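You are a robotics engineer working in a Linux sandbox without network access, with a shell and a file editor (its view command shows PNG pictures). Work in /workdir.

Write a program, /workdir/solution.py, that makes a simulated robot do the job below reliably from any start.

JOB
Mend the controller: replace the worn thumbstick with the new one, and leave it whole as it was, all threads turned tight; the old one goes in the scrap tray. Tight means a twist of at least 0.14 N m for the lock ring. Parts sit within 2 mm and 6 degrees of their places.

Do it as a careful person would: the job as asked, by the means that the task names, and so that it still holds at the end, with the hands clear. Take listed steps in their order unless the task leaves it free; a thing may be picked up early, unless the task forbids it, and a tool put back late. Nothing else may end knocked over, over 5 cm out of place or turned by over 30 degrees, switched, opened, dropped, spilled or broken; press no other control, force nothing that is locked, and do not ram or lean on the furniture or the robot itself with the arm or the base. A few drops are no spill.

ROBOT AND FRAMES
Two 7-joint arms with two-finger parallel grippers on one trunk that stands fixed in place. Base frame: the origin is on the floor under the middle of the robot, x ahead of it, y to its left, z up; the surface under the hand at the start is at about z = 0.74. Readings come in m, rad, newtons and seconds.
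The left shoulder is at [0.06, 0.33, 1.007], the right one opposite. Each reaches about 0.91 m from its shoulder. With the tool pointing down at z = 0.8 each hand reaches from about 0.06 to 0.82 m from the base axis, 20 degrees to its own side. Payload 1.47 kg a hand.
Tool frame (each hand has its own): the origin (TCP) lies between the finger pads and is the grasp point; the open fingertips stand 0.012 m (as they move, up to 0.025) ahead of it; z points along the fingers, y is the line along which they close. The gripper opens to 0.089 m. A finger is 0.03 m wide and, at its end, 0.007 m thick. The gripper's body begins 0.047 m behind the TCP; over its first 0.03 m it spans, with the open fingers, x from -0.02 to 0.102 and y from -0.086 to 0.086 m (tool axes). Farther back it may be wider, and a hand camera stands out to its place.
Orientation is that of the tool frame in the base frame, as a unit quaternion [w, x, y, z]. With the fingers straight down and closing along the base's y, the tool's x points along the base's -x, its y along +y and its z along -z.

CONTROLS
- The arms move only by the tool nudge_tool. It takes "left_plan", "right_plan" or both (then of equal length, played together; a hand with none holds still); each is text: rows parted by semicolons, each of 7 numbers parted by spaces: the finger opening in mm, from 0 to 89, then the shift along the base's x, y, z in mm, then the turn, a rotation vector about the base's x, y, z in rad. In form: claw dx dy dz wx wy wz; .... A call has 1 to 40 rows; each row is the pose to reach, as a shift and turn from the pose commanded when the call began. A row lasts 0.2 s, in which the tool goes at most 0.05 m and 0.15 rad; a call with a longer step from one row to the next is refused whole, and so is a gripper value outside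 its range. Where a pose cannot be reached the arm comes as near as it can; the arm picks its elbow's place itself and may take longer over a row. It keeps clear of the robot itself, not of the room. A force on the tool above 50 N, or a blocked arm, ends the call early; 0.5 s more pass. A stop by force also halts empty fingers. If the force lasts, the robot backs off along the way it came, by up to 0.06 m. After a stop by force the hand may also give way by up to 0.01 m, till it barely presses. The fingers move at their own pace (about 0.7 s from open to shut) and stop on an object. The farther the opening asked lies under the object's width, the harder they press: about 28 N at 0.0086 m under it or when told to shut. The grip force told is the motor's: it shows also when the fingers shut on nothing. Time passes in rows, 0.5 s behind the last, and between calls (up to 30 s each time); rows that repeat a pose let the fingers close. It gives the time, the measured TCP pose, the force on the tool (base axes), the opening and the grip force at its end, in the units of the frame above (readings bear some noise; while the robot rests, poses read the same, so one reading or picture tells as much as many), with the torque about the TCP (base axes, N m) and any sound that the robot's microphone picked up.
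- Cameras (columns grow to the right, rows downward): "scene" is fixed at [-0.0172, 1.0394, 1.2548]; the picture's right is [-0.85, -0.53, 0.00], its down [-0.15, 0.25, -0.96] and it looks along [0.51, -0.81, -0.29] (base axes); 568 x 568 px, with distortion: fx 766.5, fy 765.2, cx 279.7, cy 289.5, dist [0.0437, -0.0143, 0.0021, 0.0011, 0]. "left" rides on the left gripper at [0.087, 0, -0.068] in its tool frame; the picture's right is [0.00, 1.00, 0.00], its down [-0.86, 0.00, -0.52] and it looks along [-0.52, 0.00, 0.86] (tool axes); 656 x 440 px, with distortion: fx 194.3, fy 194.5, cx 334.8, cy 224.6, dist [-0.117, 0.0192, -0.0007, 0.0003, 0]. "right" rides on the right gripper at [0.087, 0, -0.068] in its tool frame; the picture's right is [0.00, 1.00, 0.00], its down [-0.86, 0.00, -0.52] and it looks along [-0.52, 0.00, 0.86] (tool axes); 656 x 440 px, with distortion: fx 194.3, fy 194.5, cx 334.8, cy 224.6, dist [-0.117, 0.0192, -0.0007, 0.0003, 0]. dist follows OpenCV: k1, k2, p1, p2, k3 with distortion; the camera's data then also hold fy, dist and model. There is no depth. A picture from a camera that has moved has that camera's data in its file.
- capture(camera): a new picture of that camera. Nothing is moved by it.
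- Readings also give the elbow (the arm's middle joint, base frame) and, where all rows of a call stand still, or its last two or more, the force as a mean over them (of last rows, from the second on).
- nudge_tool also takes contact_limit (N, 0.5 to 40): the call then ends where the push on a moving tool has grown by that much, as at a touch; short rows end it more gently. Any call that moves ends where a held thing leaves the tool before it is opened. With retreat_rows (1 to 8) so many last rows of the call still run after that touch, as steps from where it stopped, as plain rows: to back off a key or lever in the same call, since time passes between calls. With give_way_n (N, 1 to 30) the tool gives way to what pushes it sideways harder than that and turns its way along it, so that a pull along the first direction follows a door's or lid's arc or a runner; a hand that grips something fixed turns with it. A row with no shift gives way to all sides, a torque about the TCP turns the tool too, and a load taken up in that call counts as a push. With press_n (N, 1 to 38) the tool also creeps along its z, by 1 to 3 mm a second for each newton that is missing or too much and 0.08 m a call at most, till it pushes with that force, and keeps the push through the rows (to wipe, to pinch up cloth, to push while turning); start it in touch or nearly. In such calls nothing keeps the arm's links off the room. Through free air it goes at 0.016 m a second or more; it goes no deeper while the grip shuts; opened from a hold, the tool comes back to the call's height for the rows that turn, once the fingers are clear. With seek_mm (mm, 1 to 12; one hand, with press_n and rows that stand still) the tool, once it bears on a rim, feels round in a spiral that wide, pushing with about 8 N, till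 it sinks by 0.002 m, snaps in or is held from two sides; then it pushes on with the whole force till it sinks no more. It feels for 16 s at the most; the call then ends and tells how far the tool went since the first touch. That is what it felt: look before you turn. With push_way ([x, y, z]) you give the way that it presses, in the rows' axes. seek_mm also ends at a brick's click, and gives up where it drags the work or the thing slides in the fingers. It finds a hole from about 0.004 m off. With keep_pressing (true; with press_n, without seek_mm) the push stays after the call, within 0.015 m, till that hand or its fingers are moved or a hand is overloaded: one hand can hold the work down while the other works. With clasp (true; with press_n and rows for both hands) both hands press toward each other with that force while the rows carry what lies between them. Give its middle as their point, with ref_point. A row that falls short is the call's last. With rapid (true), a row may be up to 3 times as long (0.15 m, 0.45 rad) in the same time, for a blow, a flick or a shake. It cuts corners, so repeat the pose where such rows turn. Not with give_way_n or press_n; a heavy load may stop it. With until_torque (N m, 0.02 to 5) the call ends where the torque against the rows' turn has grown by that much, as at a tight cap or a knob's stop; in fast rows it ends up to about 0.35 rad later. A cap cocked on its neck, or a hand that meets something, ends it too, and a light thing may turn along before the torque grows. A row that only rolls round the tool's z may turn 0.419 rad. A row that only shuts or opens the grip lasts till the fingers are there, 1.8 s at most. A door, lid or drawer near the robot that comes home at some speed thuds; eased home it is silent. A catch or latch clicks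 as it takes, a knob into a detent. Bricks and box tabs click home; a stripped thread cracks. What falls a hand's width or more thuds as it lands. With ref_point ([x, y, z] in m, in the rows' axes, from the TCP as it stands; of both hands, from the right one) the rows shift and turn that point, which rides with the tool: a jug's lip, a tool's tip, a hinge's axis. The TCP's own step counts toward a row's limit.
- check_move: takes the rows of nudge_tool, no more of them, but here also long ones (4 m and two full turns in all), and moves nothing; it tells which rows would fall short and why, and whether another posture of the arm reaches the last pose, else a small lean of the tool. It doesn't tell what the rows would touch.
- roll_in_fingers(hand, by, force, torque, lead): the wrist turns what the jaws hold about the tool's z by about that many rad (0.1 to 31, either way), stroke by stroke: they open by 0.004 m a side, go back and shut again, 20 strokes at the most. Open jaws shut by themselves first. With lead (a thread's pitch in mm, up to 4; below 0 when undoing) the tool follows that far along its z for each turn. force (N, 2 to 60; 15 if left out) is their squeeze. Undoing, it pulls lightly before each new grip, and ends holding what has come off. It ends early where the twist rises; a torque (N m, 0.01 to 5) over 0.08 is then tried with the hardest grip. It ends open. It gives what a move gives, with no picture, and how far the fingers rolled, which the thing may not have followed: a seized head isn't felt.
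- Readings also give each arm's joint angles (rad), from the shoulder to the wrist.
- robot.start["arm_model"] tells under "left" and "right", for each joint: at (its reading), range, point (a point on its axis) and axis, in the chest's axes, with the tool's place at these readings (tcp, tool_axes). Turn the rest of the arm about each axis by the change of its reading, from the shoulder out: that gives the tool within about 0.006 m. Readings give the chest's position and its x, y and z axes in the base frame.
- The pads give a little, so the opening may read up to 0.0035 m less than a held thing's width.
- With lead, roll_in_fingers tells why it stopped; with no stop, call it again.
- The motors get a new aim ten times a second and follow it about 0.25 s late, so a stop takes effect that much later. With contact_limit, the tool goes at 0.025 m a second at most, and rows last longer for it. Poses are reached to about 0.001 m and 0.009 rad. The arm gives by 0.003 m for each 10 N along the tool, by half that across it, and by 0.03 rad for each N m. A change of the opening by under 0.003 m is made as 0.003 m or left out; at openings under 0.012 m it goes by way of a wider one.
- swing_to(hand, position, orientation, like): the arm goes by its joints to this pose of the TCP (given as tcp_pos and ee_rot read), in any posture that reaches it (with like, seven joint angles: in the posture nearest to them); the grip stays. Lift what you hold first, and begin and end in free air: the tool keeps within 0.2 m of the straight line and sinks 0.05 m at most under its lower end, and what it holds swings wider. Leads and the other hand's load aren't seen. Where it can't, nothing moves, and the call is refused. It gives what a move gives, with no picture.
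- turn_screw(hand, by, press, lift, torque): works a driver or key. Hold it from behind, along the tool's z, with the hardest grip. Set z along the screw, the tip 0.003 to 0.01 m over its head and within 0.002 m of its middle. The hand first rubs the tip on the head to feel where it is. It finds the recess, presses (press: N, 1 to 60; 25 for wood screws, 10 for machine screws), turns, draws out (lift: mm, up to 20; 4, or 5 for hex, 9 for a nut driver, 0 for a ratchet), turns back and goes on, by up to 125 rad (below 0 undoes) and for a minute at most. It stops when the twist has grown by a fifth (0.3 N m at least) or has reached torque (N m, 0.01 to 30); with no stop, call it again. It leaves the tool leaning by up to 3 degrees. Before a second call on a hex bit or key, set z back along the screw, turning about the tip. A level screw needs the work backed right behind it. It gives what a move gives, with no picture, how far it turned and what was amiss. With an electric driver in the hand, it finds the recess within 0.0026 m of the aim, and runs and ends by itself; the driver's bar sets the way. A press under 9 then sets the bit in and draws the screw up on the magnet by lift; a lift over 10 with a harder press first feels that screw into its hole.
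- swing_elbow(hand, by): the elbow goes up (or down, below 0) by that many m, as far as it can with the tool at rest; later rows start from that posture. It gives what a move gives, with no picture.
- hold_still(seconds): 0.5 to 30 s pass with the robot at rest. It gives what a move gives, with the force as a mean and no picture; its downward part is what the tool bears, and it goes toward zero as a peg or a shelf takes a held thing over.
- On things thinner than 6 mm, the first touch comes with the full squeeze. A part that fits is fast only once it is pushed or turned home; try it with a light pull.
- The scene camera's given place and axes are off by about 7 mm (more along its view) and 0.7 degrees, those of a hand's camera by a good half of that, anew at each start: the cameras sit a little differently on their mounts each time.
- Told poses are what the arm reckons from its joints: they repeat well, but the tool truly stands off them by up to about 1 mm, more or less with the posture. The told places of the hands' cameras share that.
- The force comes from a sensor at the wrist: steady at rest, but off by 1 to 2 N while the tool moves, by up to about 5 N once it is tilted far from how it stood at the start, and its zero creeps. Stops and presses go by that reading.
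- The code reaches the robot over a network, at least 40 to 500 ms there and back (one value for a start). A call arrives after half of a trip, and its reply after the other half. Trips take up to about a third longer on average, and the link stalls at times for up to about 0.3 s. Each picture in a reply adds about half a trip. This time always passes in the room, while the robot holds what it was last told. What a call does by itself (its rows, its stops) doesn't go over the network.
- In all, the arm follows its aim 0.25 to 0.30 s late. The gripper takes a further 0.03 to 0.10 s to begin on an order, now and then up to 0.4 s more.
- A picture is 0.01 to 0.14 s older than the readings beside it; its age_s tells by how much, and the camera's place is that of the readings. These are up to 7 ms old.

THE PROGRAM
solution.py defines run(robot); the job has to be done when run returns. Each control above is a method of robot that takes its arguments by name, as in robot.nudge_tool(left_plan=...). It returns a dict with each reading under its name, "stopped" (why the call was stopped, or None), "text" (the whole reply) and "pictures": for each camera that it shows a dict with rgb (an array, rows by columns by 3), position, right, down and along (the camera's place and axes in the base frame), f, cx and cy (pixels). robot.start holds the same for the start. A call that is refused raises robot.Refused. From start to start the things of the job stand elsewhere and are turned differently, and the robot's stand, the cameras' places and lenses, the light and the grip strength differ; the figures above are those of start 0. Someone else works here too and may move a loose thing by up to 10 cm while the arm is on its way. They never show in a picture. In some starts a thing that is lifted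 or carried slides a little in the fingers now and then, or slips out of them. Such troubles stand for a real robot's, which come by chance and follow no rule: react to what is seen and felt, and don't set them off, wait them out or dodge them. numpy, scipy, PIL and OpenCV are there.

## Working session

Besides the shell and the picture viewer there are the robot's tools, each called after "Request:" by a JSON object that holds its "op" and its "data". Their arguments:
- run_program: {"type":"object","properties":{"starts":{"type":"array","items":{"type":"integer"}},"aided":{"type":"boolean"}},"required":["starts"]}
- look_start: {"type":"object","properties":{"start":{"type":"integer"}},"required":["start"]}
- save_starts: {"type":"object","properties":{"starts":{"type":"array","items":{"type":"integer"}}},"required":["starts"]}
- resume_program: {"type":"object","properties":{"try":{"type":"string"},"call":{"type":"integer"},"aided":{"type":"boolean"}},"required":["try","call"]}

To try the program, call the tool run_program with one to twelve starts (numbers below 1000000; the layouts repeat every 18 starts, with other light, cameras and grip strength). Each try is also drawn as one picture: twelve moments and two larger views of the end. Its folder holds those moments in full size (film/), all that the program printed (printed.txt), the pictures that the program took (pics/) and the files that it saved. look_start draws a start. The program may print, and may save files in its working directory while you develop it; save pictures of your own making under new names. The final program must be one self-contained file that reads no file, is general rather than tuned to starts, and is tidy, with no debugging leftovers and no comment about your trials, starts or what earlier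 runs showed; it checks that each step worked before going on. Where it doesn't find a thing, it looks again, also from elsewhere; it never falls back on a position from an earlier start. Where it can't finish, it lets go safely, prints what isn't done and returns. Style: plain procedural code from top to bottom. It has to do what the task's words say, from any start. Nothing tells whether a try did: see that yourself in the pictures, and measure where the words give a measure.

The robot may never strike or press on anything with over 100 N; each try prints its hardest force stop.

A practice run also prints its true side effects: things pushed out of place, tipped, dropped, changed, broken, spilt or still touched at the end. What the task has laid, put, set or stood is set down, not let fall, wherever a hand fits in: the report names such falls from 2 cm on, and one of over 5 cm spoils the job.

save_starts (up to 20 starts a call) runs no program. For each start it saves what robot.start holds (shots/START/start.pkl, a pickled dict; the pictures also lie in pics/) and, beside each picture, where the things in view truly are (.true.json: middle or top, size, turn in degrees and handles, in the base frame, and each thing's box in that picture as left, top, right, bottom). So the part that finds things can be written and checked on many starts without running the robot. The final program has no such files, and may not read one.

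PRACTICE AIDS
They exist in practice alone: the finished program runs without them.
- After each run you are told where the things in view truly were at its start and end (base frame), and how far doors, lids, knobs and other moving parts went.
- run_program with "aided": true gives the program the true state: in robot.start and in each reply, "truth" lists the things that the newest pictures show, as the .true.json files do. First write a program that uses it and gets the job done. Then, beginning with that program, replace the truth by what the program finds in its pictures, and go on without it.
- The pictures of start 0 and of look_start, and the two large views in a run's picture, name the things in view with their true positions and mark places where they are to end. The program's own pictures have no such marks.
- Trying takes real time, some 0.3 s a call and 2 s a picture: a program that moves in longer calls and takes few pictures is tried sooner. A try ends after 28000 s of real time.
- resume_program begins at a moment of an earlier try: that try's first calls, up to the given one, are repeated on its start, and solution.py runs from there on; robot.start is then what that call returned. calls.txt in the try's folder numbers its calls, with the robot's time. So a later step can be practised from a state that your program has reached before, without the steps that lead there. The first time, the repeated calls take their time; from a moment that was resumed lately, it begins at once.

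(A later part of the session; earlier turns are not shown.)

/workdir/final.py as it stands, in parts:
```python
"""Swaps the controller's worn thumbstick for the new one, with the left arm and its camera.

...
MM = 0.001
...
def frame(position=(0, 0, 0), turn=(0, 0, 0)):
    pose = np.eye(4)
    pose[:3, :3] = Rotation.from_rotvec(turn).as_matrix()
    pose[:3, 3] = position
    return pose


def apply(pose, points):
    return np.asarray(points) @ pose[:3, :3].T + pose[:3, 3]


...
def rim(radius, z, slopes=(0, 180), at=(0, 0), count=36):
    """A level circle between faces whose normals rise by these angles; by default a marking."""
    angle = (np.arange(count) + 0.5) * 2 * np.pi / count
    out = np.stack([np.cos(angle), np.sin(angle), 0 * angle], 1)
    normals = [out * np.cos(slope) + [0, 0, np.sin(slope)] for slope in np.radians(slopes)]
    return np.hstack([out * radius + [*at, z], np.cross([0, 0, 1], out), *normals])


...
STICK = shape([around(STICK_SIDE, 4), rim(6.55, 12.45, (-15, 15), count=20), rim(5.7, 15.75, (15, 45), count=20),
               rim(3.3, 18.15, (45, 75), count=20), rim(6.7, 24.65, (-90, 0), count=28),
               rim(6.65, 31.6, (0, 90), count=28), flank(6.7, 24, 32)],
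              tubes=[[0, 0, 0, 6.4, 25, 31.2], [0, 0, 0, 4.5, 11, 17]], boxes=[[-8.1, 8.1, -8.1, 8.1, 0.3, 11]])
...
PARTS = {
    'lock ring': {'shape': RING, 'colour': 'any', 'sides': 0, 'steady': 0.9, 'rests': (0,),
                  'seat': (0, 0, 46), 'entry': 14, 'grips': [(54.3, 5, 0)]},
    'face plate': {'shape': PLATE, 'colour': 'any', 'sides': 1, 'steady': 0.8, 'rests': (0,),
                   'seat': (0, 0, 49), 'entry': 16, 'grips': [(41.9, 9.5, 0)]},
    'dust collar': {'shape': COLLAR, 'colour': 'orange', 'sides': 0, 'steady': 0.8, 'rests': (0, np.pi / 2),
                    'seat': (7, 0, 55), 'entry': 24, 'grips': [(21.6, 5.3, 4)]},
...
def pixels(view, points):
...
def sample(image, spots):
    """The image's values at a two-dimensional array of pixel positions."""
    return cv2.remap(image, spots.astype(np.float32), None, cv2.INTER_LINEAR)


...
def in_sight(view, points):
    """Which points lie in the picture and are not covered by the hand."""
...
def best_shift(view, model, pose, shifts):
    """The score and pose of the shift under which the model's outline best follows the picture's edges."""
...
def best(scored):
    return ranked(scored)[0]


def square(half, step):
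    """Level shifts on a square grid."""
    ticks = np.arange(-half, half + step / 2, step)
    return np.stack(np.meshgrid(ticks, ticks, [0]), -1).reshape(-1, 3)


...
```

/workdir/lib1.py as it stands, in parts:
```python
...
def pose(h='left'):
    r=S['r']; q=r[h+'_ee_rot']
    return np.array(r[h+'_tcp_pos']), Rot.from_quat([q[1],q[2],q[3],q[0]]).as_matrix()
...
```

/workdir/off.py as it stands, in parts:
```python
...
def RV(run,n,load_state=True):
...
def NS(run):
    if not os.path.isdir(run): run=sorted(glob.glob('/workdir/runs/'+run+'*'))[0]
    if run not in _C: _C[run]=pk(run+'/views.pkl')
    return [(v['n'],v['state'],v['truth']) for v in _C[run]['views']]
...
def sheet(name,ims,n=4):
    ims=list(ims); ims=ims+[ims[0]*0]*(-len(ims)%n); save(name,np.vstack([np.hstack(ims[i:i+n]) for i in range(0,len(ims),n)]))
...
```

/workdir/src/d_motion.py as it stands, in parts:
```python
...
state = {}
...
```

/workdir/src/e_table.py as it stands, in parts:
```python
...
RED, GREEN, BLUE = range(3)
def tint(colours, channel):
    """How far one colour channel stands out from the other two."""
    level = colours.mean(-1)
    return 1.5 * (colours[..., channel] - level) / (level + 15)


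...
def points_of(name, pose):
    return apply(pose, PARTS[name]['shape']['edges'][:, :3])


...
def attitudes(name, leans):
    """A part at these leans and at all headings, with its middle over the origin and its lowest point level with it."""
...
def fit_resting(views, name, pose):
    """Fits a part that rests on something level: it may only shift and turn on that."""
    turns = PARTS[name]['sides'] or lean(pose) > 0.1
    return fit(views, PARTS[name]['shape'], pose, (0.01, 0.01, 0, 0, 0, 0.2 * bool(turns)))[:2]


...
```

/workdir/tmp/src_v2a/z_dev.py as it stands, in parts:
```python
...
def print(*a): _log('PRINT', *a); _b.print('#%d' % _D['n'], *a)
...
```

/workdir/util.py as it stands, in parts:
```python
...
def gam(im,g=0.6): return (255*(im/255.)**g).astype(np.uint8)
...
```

```bash
cd /workdir && cat > t20.py <<'E'
from off import *
def crop(v,p,half=40,n=320,text=''):
    c=np.round(pixels(v,np.array(p))).astype(int); k=n/(2*half)
    M=np.array([[k,0,-(c[0]-half)*k],[0,k,-(c[1]-half)*k]],float)
    im=gam(cv2.warpAffine(v['lens']['rgb'],M,(n,n),flags=cv2.INTER_CUBIC),0.7).copy()
    cv2.putText(im,text or '%s #%d'%(v['run'][-8:],v['n']),(4,14),0,0.45,(255,255,0),1,cv2.LINE_AA); return im
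if __name__=='__main__':
  ims=[]
  for run,name,n0 in [('017_start128','worn thumbstick',129),('017_start132','worn thumbstick',94),('017_start130','dust collar',81),('017_start127','lock ring',50)]:
    for n,st,T in [x for x in NS(run) if x[0]>n0][:4]:
        v=RV(run,n); ims.append(crop(v,T[name]['centre']))
  sheet('a',ims)
E
python t20.py; awk '/!!DROP worn/{f=1} f' runs/017_start128/log.txt | grep -v "fit (" | cut -c1-170 | head -30
```

```text
    !!DROP worn thumbstick [ 0.62 -0.    0.86]
    #129 t=309.0 nudge <[616.9 -22.7 857.2] yaw -22.8 up 179.8> F [0.2, 0.1, -0.7] Tz -0.03 gap 0.004 0.0 q7 0.176 the held thing left the tool  
    !!SLIDE #129 worn thumbstick [-4.04  1.67 13.69] [-23.29 -50.16 109.42] [0.615, 0.033, 0.748] -107.0 95 0.004
    PRINT The worn thumbstick slipped out of the fingers.
  < lay_in_tray False 2.4s  
  > lies_in_tray (worn thumbstick)
    > locate (worn thumbstick)
      #130 t=310.8 nudge <[562.9  11.4 854.8] yaw -32.2 up 162.7> F [0.2, 0.4, -0.3] Tz -0.06 gap 0.004 0.1 q7 0.035   
      released worn thumbstick [0.615, 0.033, 0.748] -107.0 95
      > spot_part (view#131, worn thumbstick)
      < spot_part None 1.7s T [0.615, 0.033, 0.748] -107.0 95 
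      > search_around (worn thumbstick)
        #132 t=314.1 nudge <[597.2  64.7 864.6] yaw -26.3 up 162.8> F [-0.1, 0.5, -0.5] Tz -0.07 gap 0.004 0.1 q7 0.016   
        #134 t=316.4 nudge <[529.4 -43.3 865.4] yaw -38.6 up 163.1> F [0.2, 0.4, -0.2] Tz -0.06 gap 0.004 0.1 q7 0.04   
        #136 t=318.1 nudge <[563.1  10.6 864.6] yaw -32.4 up 162.7> F [0.0, 0.5, -0.2] Tz -0.06 gap 0.004 0.0 q7 0.038   
      < search_around (None, view#137) 33.1s T [0.615, 0.033, 0.748] -107.0 95 
      #138 t=343.9 nudge <[499.8 304.  940.4] yaw -3.5 up 162.8> F [-0.1, 0.2, -0.4] Tz -0.06 gap 0.004 0.1 q7 0.061   
      > spot_part (view#139, worn thumbstick)
      < spot_part None 3.0s T [0.615, 0.033, 0.748] -107.0 95 
      #140 t=349.2 nudge <[545.7 105.  939.9] yaw -25.0 up 162.7> F [-0.2, 0.6, -0.3] Tz -0.07 gap 0.004 0.0 q7 -0.007   
      > spot_part (view#141, worn thumbstick)
      < spot_part None 3.3s T [0.615, 0.033, 0.748] -107.0 95 
      #142 t=354.3 nudge <[553.2 -62.5 939.2] yaw -38.3 up 163.0> F [-0.2, 0.6, -0.1] Tz -0.06 gap 0.004 0.0 q7 0.037   
      > spot_part (view#143, worn thumbstick)
      < spot_part None 3.8s T [0.615, 0.033, 0.748] -107.0 95 
      #144 t=360.5 nudge <[369.3 132.1 940.1] yaw -32.6 up 162.8> F [0.1, 0.4, -0.3] Tz -0.07 gap 0.004 0.1 q7 -0.01   
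      > spot_part (view#145, worn thumbstick)
      < spot_part None 3.0s T [0.615, 0.033, 0.748] -107.0 95 
      #146 t=365.3 nudge <[621.3 230.6 939.7] yaw -10.0 up 162.5> F [0.0, 0.1, 0.1] Tz -0.05 gap 0.004 0.0 q7 -0.028   
      > spot_part (view#147, worn thumbstick)
```

View /workdir/tmp/a.png

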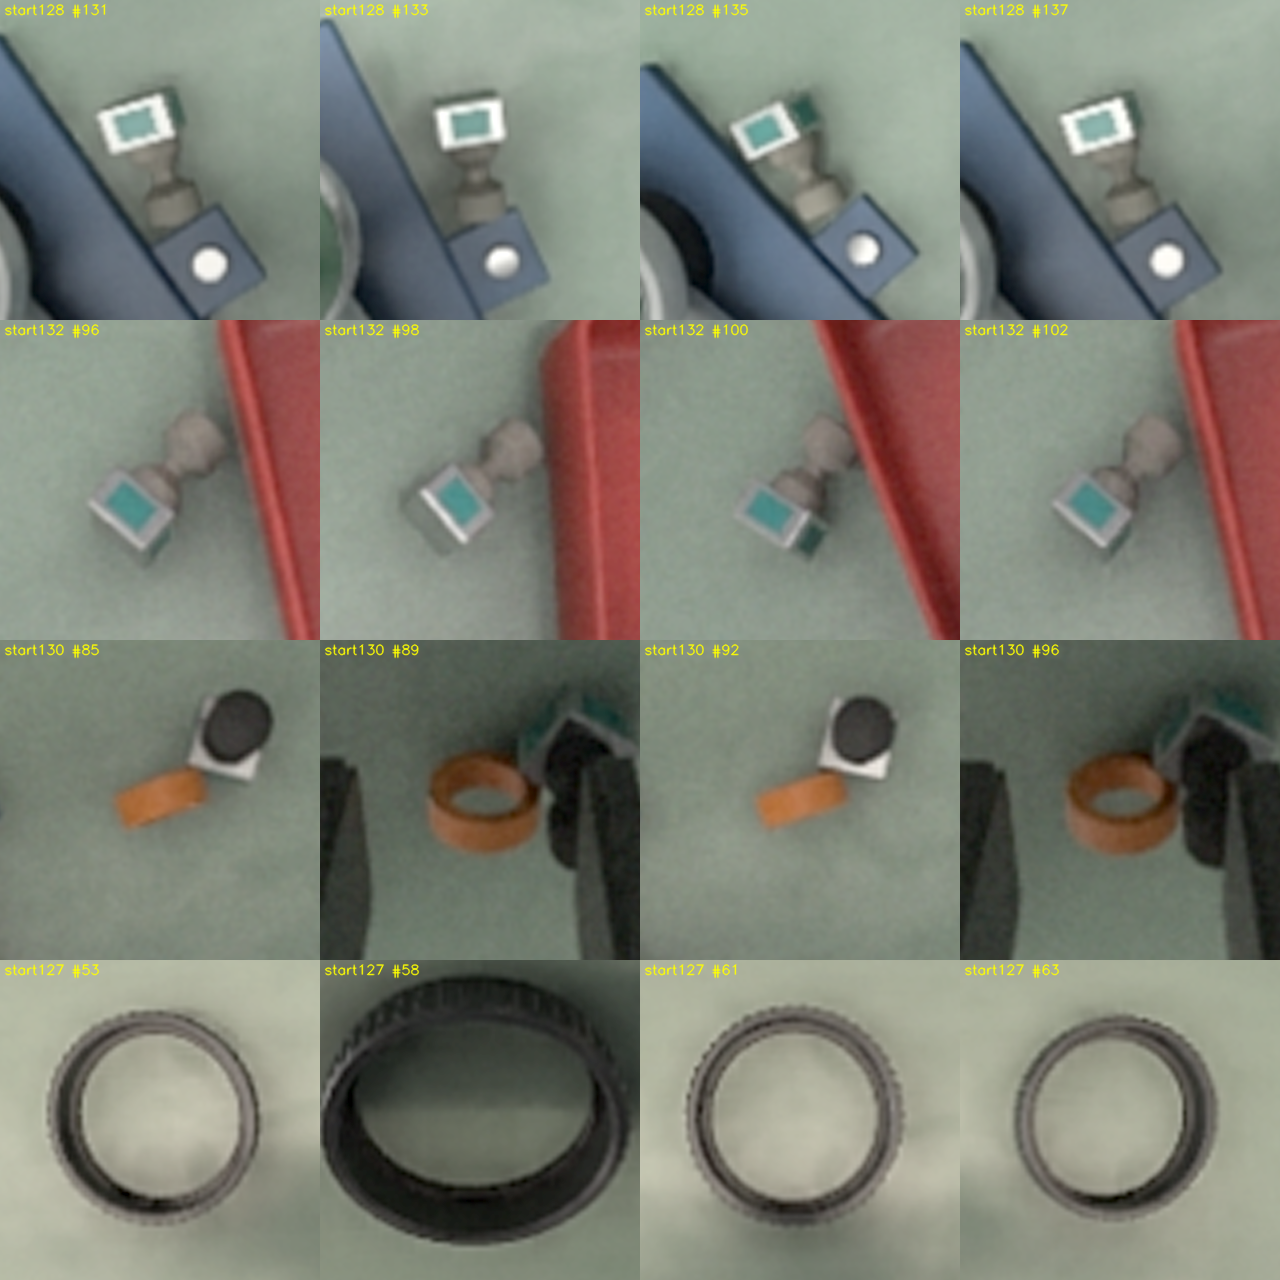

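```bash
cd /workdir && cat > t21.py <<'E'
from off import *
def truth_pose(name,t):
    h={'new thumbstick':15.8,'worn thumbstick':15.8}[name]*MM
    return frame(np.array(t['centre'])-[0,0,h],(0,0,np.radians(t['yaw'])))
inside = np.vstack([rim((inner + outer) / 2, (bottom + top) / 2, count=12)[:, :3] for _, _, inner, outer, bottom, top in STICK['tubes']])
for run in sorted(glob.glob('runs/01[67]*')):
  s=run[-8:]
  for name in ('new thumbstick','worn thumbstick'):
    out=[]
    for n,st,T in NS(run):
        if name in T and T[name]['tilt']==0 and st['held']!=name and (T[name]['centre'][2]<0.77):
            v=RV(run,n); pose=truth_pose(name,T[name])
            if not in_sight(v,points_of(name,pose)).all() or np.linalg.norm(v['camera'][:3,3]-pose[:3,3])>0.3 or n<20: continue
            c=sample(v['image'],pixels(v,apply(pose,inside))[None])[0]
            out.append((np.percentile(c.mean(1),35),np.percentile(c.mean(1),65),np.median(tint(c,RED))*100,np.median(tint(c,GREEN))*100))
    if out: s+=' | %s %d min %s max %s'%(name[:4],len(out),np.min(out,0).round(),np.max(out,0).round())
  print(s)
E
python t21.py; awk '/!!DROP dust/{f=1} f' runs/017_start130/log.txt | grep -E "plan_grasp \(<|< spot_part|still_there [TF]|shut_on [TF]|touch|< search" | cut -c1-170 | head -40
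```

```text
start117 | new  11 min [ 4.  6. -8.  2.] max [41. 81. -0.  9.] | worn 3 min [39. 58.  2.  3.] max [ 64. 123.   5.   4.]
start122 | new  7 min [ 4.  4. -5.  0.] max [40. 41.  0.  4.] | worn 3 min [37. 61.  4.  2.] max [ 61. 108.   6.   4.]
start124 | new  8 min [ 2.  4. -5.  2.] max [37. 39. -1.  5.] | worn 14 min [31. 56.  6.  2.] max [ 88. 122.   8.   5.]
start125 | new  7 min [ 3.  3. -2.  1.] max [33. 36.  0.  3.] | worn 11 min [55. 63.  4.  3.] max [73. 88.  9.  5.]
start126 | new  11 min [ 3.  6. -8.  1.] max [ 52. 110.  -0.  10.] | worn 30 min [27. 47.  6. -1.] max [153. 167.  13.   5.]
_start13 | new  16 min [ 2.  3. -5.  1.] max [32. 34. -1.  5.] | worn 13 min [33. 50.  5.  1.] max [109. 123.  10.   5.]
start127 | new  2 min [13. 28.  0.  3.] max [16. 28.  0.  3.]
start128 | new  17 min [ 7. 25. -7.  3.] max [35. 40. -1. 12.]
start129 | new  3 min [ 8. 24. -1.  2.] max [17. 24.  0.  3.]
start130 | new  20 min [22. 31. -8.  1.] max [43. 73.  2.  9.]
start131 | new  17 min [ 3.  4. -4.  1.] max [40. 43.  1.  4.] | worn 13 min [31. 43.  3.  1.] max [57. 75.  8.  5.]
start132 | new  3 min [14. 28. -1.  1.] max [20. 29.  1.  4.]
start133 | new  14 min [ 3.  3. -9.  1.] max [40. 41. -0.  6.] | worn 4 min [32. 59.  3.  3.] max [47. 85.  7.  5.]
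start134 | new  27 min [ 3.  5. -5.  0.] max [38. 41.  2.  5.]
      < spot_part <[604.6  41.  751.4] yaw -8.4 up 90.0> 0.3s T [0.608, 0.041, 0.751] -97.0 90 
    < plan_grasp (<[621.5  38.5 772.6] yaw -8.4 up 180.0>, (21.6, 17, 0), False) 0.0s T [0.608, 0.041, 0.751] -97.0 90 
    < still_there False 0.0s T [0.607, 0.039, 0.75] -100.0 90 
      < spot_part <[603.3  39.  751.4] yaw -10.7 up 90.0> 1.3s T [0.607, 0.039, 0.75] -100.0 90 
    < plan_grasp (<[620.   35.9 772.6] yaw -10.7 up 180.0>, (21.6, 17, 0), False) 0.0s T [0.607, 0.039, 0.75] -100.0 90 
    < still_there True 0.0s T [0.607, 0.039, 0.75] -100.0 90 
    #97 t=279.7 nudge <[620.3  35.7 797.8] yaw -10.9 up 179.7> F [-0.8, 0.4, 0.6] Tz -0.01 gap 0.0333 0.0 q7 0.311 stopped in row 3 touch c  {'contact_limit': 4}
      < search_around (<[603.5  39.  750.6] yaw -100.8 up 92.5>, view#106) 20.8s T [0.607, 0.039, 0.75] -100.0 90 
    < plan_grasp (<[620.2  36.1 771. ] yaw -10.0 up 180.0>, (21.6, 17, 0), False) 0.0s T [0.607, 0.039, 0.75] -100.0 90 
    < still_there True 0.0s T [0.607, 0.039, 0.75] -100.0 90 
    #112 t=316.2 nudge <[620.3  35.5 798. ] yaw -9.9 up 179.8> F [-0.4, 0.3, 1.9] Tz -0.01 gap 0.0333 0.2 q7 0.339 stopped in row 4 touch c  {'contact_limit': 4}
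      < spot_part <[603.2  39.  751.4] yaw -9.8 up 90.0> 1.0s T [0.607, 0.039, 0.75] -100.0 90 
    < plan_grasp (<[619.9  36.1 772.6] yaw 170.2 up 180.0>, (21.6, 17, 0), False) 0.0s T [0.607, 0.039, 0.75] -100.0 90 
    < still_there True 0.0s T [0.607, 0.039, 0.75] -100.0 90 
    #122 t=338.6 nudge <[620.6  35.6 797.7] yaw 169.9 up 179.7> F [-0.3, 0.1, 0.8] Tz 0.0 gap 0.0333 0.0 q7 -2.571 stopped in row 4 touch c  {'contact_limit': 4}
      < spot_part <[603.2  39.3 751.4] yaw -10.3 up 90.0> 0.5s T [0.607, 0.039, 0.75] -100.0 90 
    < plan_grasp (<[619.9  36.3 772.6] yaw -10.3 up 180.0>, (21.6, 17, 0), False) 0.0s T [0.607, 0.039, 0.75] -100.0 90 
    < still_there True 0.0s T [0.607, 0.039, 0.75] -100.0 90 
    #132 t=361.1 nudge <[620.3  35.8 797.9] yaw -10.7 up 179.6> F [0.1, 0.5, 0.7] Tz 0.0 gap 0.0333 0.0 q7 0.326 stopped in row 3 touch c  {'contact_limit': 4}
      < search_around (<[610.3  37.9 750.6] yaw 81.3 up 87.8>, view#141) 26.6s T [0.607, 0.039, 0.75] -100.0 90 
    < plan_grasp (<[581.8  42.9 770.1] yaw -9.9 up 145.6>, (21.6, 17, 0), False) 0.0s T [0.607, 0.039, 0.75] -100.0 90 
    < still_there True 0.0s T [0.607, 0.039, 0.75] -100.0 90 
    < still_there True 0.0s T [0.607, 0.039, 0.75] -100.0 90 
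    < shut_on False 2.2s T [0.61, 0.04, 0.751] -99.0 90 <[-4.1  0.  26.7] yaw 0.0 up 179.8>
      < spot_part <[606.9  40.2 751.4] yaw -9.7 up 90.0> 1.6s T [0.61, 0.04, 0.751] -99.0 90 
    < plan_grasp (<[623.6  37.4 772.6] yaw 170.3 up 180.0>, (21.6, 17, 0), False) 0.0s T [0.61, 0.04, 0.751] -99.0 90 
    < still_there True 0.0s T [0.61, 0.04, 0.751] -99.0 90 
    #161 t=431.4 nudge <[624.   37.3 798. ] yaw 170.7 up 179.6> F [0.0, 0.4, 1.0] Tz 0.0 gap 0.0333 0.1 q7 -2.532 stopped in row 4 touch c  {'contact_limit': 4}
      < spot_part <[606.4  40.  751.4] yaw -8.4 up 90.0> 0.4s T [0.61, 0.04, 0.751] -99.0 90 
    < plan_grasp (<[616.   38.6 771.3] yaw 171.6 up 159.9>, (21.6, 17, 0), False) 0.0s T [0.61, 0.04, 0.751] -99.0 90 
    < still_there True 0.0s T [0.61, 0.04, 0.751] -99.0 90 
    #171 t=457.3 nudge <[616.3  38.5 799.3] yaw 171.5 up 160.0> F [-0.5, 0.0, 0.6] Tz 0.02 gap 0.0333 0.0 q7 -2.215 stopped in row 5 touch c  {'contact_limit': 4}
```

```bash
cd /workdir && cat > t22.py <<'E'
from off import *
import sys
def hyp(v,name,c):
    out=[]
    for L in (0,np.pi):
        place=frame(np.array(c)*[1,1,0]+[0,0,state['table']])
        s,p=best(best_shift(v,PARTS[name]['shape'],place@w,square(0.006,0.0005)) for w in attitudes(name,(L,))[:24 if name=='face plate' and L==0 else 1])
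        p,q=fit_resting([v],name,p); out+=[s,q,np.linalg.norm(points_of(name,p).mean(0)[:2]-c[:2])*1000]
    return out
name=sys.argv[1]
for run in sorted(glob.glob('runs/01[67]*')):
    rows=[]
    for n,st,T in NS(run):
        if name in T and st['held']!=name and T[name]['centre'][2]<0.751 and T[name]['tilt'] in (0,180):
            v=RV(run,n); c=np.array(T[name]['centre'])
            d=np.linalg.norm(v['camera'][:3,3]-c)
            if not in_sight(v,c+square(0.02,0.02)).mean()>0.6 or d>0.21 or np.linalg.norm(v['camera'][:2,3]-c[:2])>0.1: continue
            rows.append((n,T[name]['tilt'],d*1000,np.linalg.norm(v['camera'][:2,3]-c[:2])*1000,*hyp(v,name,c)))
    if rows:
        print(run); print(np.array(rows)[:9])
E
python t22.py "lock ring"
```

```text
runs/016_start117
[[114.     0.   135.31   9.32   0.47   0.58   0.28   0.33   0.25   0.89]
 [116.     0.    97.93   7.92   0.61   0.71   0.19   0.36   0.24   0.72]
 [131.     0.   193.65  66.17   0.7    0.75   0.32   0.45   0.34   0.83]
 [160.     0.   194.79  68.14   0.7    0.74   0.54   0.45   0.32   1.21]
 [184.     0.   194.85  66.34   0.7    0.76   0.45   0.45   0.35   1.05]
 [187.     0.   205.05   2.96   0.43   0.5    0.53   0.41   0.39   0.77]
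 [193.     0.   141.56  87.98   0.64   0.74   0.01   0.41   0.35   0.64]
 [196.     0.   125.14  87.06   0.59   0.69   0.67   0.35   0.32   0.54]]
runs/016_start122
[[ 63.     0.   184.8   33.16   0.51   0.56   0.98   0.4    0.31   1.58]
 [147.     0.   189.41  54.19   0.59   0.68   1.15   0.45   0.44   1.11]
 [177.     0.   190.25  54.07   0.59   0.67   1.17   0.44   0.41   1.04]
 [185.     0.   123.08  34.34   0.54   0.61   1.17   0.35   0.33   1.65]
 [188.     0.   102.35  33.87   0.52   0.56   1.06   0.34   0.3    1.11]
 [204.     0.   189.46  54.04   0.58   0.68   1.04   0.44   0.42   1.11]
 [207.     0.   204.21   2.89   0.46   0.53   1.06   0.46   0.45   1.19]
 [211.     0.   140.82  87.55   0.66   0.75   0.83   0.43   0.36   0.65]
 [213.     0.   125.55  87.65   0.58   0.69   1.07   0.37   0.36   0.83]]
runs/016_start124
[[ 62.     0.   180.    29.65   0.55   0.63   1.04   0.41   0.31   1.68]
 [140.     0.   190.02  66.12   0.61   0.7    0.84   0.48   0.48   1.63]
 [165.     0.   189.17  65.05   0.62   0.72   0.82   0.47   0.47   1.61]
 [173.     0.   117.43  29.2    0.6    0.68   0.77   0.4    0.35   1.45]
 [177.     0.    97.79  30.77   0.61   0.69   0.88   0.4    0.32   1.57]
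 [190.     0.   189.51  65.74   0.62   0.72   0.66   0.48   0.5    1.72]
 [192.     0.   199.73   1.94   0.45   0.5    0.79   0.44   0.41   1.32]
 [197.     0.   136.99  85.89   0.62   0.75   0.89   0.4    0.39   0.86]
 [201.     0.   121.14  85.08   0.56   0.63   0.91   0.36   0.38   1.21]]
runs/016_start125
[[ 66.     0.   180.32  30.39   0.53   0.61   0.31   0.42   0.3    1.17]
 [133.     0.   189.68  67.06   0.57   0.7    0.63   0.44   0.29   3.85]
 [158.     0.   189.68  67.61   0.59   0.68   0.65   0.44   0.31   3.4 ]
 [165.     0.   118.22  30.78   0.58   0.62   0.54   0.39   0.34   1.38]
 [168.     0.    95.53  30.21   0.59   0.67   0.56   0.38   0.31   1.24]
 [180.     0.   189.52  68.17   0.58   0.67   0.73   0.44   0.3    3.54]
 [183.     0.   201.33   5.69   0.5    0.56   0.65   0.45   0.41   1.23]
 [189.     0.   138.91  89.71   0.62   0.7    0.55   0.38   0.37   1.04]
 [191.     0.   123.9   89.63   0.55   0.62   0.38   0.34   0.35   0.81]]
runs/016_start126
[[ 60.     0.   181.72  36.98   0.59   0.65   0.16   0.45   0.32   0.87]
 [125.     0.   192.46  72.68   0.63   0.72   0.4    0.48   0.45   2.35]]
runs/016_start13
[[ 63.     0.   179.75  36.18   0.56   0.61   0.41   0.43   0.31   1.06]
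 [146.     0.   190.28  72.65   0.6    0.69   0.56   0.47   0.37   3.39]
 [170.     0.   190.65  73.85   0.6    0.71   0.57   0.47   0.44   2.33]
 [177.     0.   117.88  35.61   0.61   0.64   0.57   0.39   0.3    1.18]
 [183.     0.    96.85  35.62   0.62   0.63   0.59   0.39   0.33   1.19]
 [200.     0.   191.52  73.45   0.59   0.7    0.46   0.47   0.43   2.48]
 [203.     0.   197.95   1.25   0.5    0.56   0.89   0.46   0.4    1.34]
 [208.     0.   134.29  84.15   0.62   0.72   0.82   0.36   0.31   1.36]
 [210.     0.   118.81  84.25   0.53   0.63   0.53   0.32   0.33   1.05]]
runs/017_start127
[[ 58.   180.   142.72  91.01   0.44   0.37   1.17   0.65   0.71   1.5 ]
 [ 61.   180.   204.82   5.45   0.69   0.37   1.98   0.72   0.87   1.39]
 [ 72.   180.   145.56  90.85   0.44   0.36   1.06   0.73   0.74   1.75]
 [ 75.   180.   204.2    4.64   0.68   0.36   1.27   0.73   0.87   1.43]
 [ 85.   180.   142.33  88.03   0.46   0.31   1.7    0.75   0.8    0.99]
 [ 93.   180.   123.18  87.96   0.4    0.27   2.63   0.71   0.75   1.3 ]
 [ 96.   180.   204.8    4.44   0.67   0.36   1.94   0.73   0.87   1.31]
 [107.   180.   145.06  90.04   0.46   0.4    0.9    0.73   0.78   1.53]
 [112.   180.   126.28  89.94   0.4    0.39   0.76   0.68   0.76   1.4 ]]
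runs/017_start128
[[ 65.     0.   175.23  28.83   0.5    0.53   1.32   0.39   0.26   0.82]
 [ 80.     0.   175.91  29.3    0.48   0.53   1.2    0.38   0.25   0.7 ]]
runs/017_start130
[[ 66.     0.   179.73  34.37   0.55   0.63   0.24   0.41   0.36   0.92]]
runs/017_start131
[[ 89.     0.   181.62  51.45   0.56   0.65   0.35   0.42   0.34   2.85]
 [100.     0.   176.78  27.1    0.53   0.59   0.32   0.42   0.31   0.46]
 [114.     0.   193.13  89.23   0.71   0.82   0.21   0.49   0.44   0.6 ]
 [184.     0.   182.    51.4    0.57   0.63   0.3    0.42   0.37   2.15]
 [194.     0.   135.4   88.5    0.73   0.81   0.45   0.49   0.4    0.72]
 [199.     0.   123.69  88.93   0.71   0.7    0.54   0.48   0.36   0.55]
 [214.     0.   182.49  51.73   0.6    0.65   0.18   0.44   0.33   2.14]
 [222.     0.   117.08  35.73   0.55   0.62   0.21   0.33   0.32   0.83]
 [227.     0.    95.46  34.57   0.54   0.6    0.41   0.32   0.33   1.02]]
runs/017_start132
[[ 63.     0.   176.7   37.41   0.53   0.55   0.7    0.37   0.27   1.3 ]
 [ 79.     0.   192.49  91.81   0.7    0.8    0.75   0.49   0.39   0.52]]
runs/017_start133
[[112.     0.   183.82  35.18   0.53   0.61   1.22   0.46   0.36   1.95]
 [184.     0.   203.01  86.63   0.66   0.73   0.93   0.5    0.41   1.17]
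 [192.     0.   116.61  35.08   0.64   0.74   1.3    0.38   0.31   2.01]
 [195.     0.   100.97  35.28   0.62   0.69   1.27   0.37   0.28   1.93]
 [209.     0.   203.24  87.75   0.66   0.73   1.27   0.5    0.4    1.38]
 [245.     0.   203.28  87.05   0.67   0.73   1.28   0.51   0.42   1.37]
 [247.     0.   206.05   4.76   0.53   0.6    1.12   0.52   0.48   1.38]
 [255.     0.   144.15  91.6    0.62   0.75   1.14   0.39   0.38   1.52]
 [260.     0.   129.39  91.57   0.54   0.66   1.23   0.31   0.34   1.54]]
runs/017_start134
[[ 75.   180.   172.83  31.09   0.61   0.53   1.21   0.73   0.77   1.56]
 [205.   180.   207.    83.94   0.57   0.37   2.8    0.72   0.74   1.47]
 [238.   180.   178.46  53.64   0.49   0.38   1.81   0.57   0.61   0.89]
 [265.   180.   179.46  53.81   0.47   0.4    1.83   0.57   0.63   0.74]
 [274.   180.   112.35  31.61   0.46   0.34   2.96   0.67   0.56   1.33]
 [276.   180.    91.65  32.47   0.4    0.32   3.14   0.64   0.56   0.85]
 [289.   180.   179.68  53.21   0.49   0.4    1.79   0.57   0.61   0.93]
 [292.   180.   193.7    4.59   0.69   0.37   0.81   0.72   0.78   1.51]
 [298.   180.   204.4    4.02   0.7    0.39   0.61   0.71   0.78   1.31]]
```

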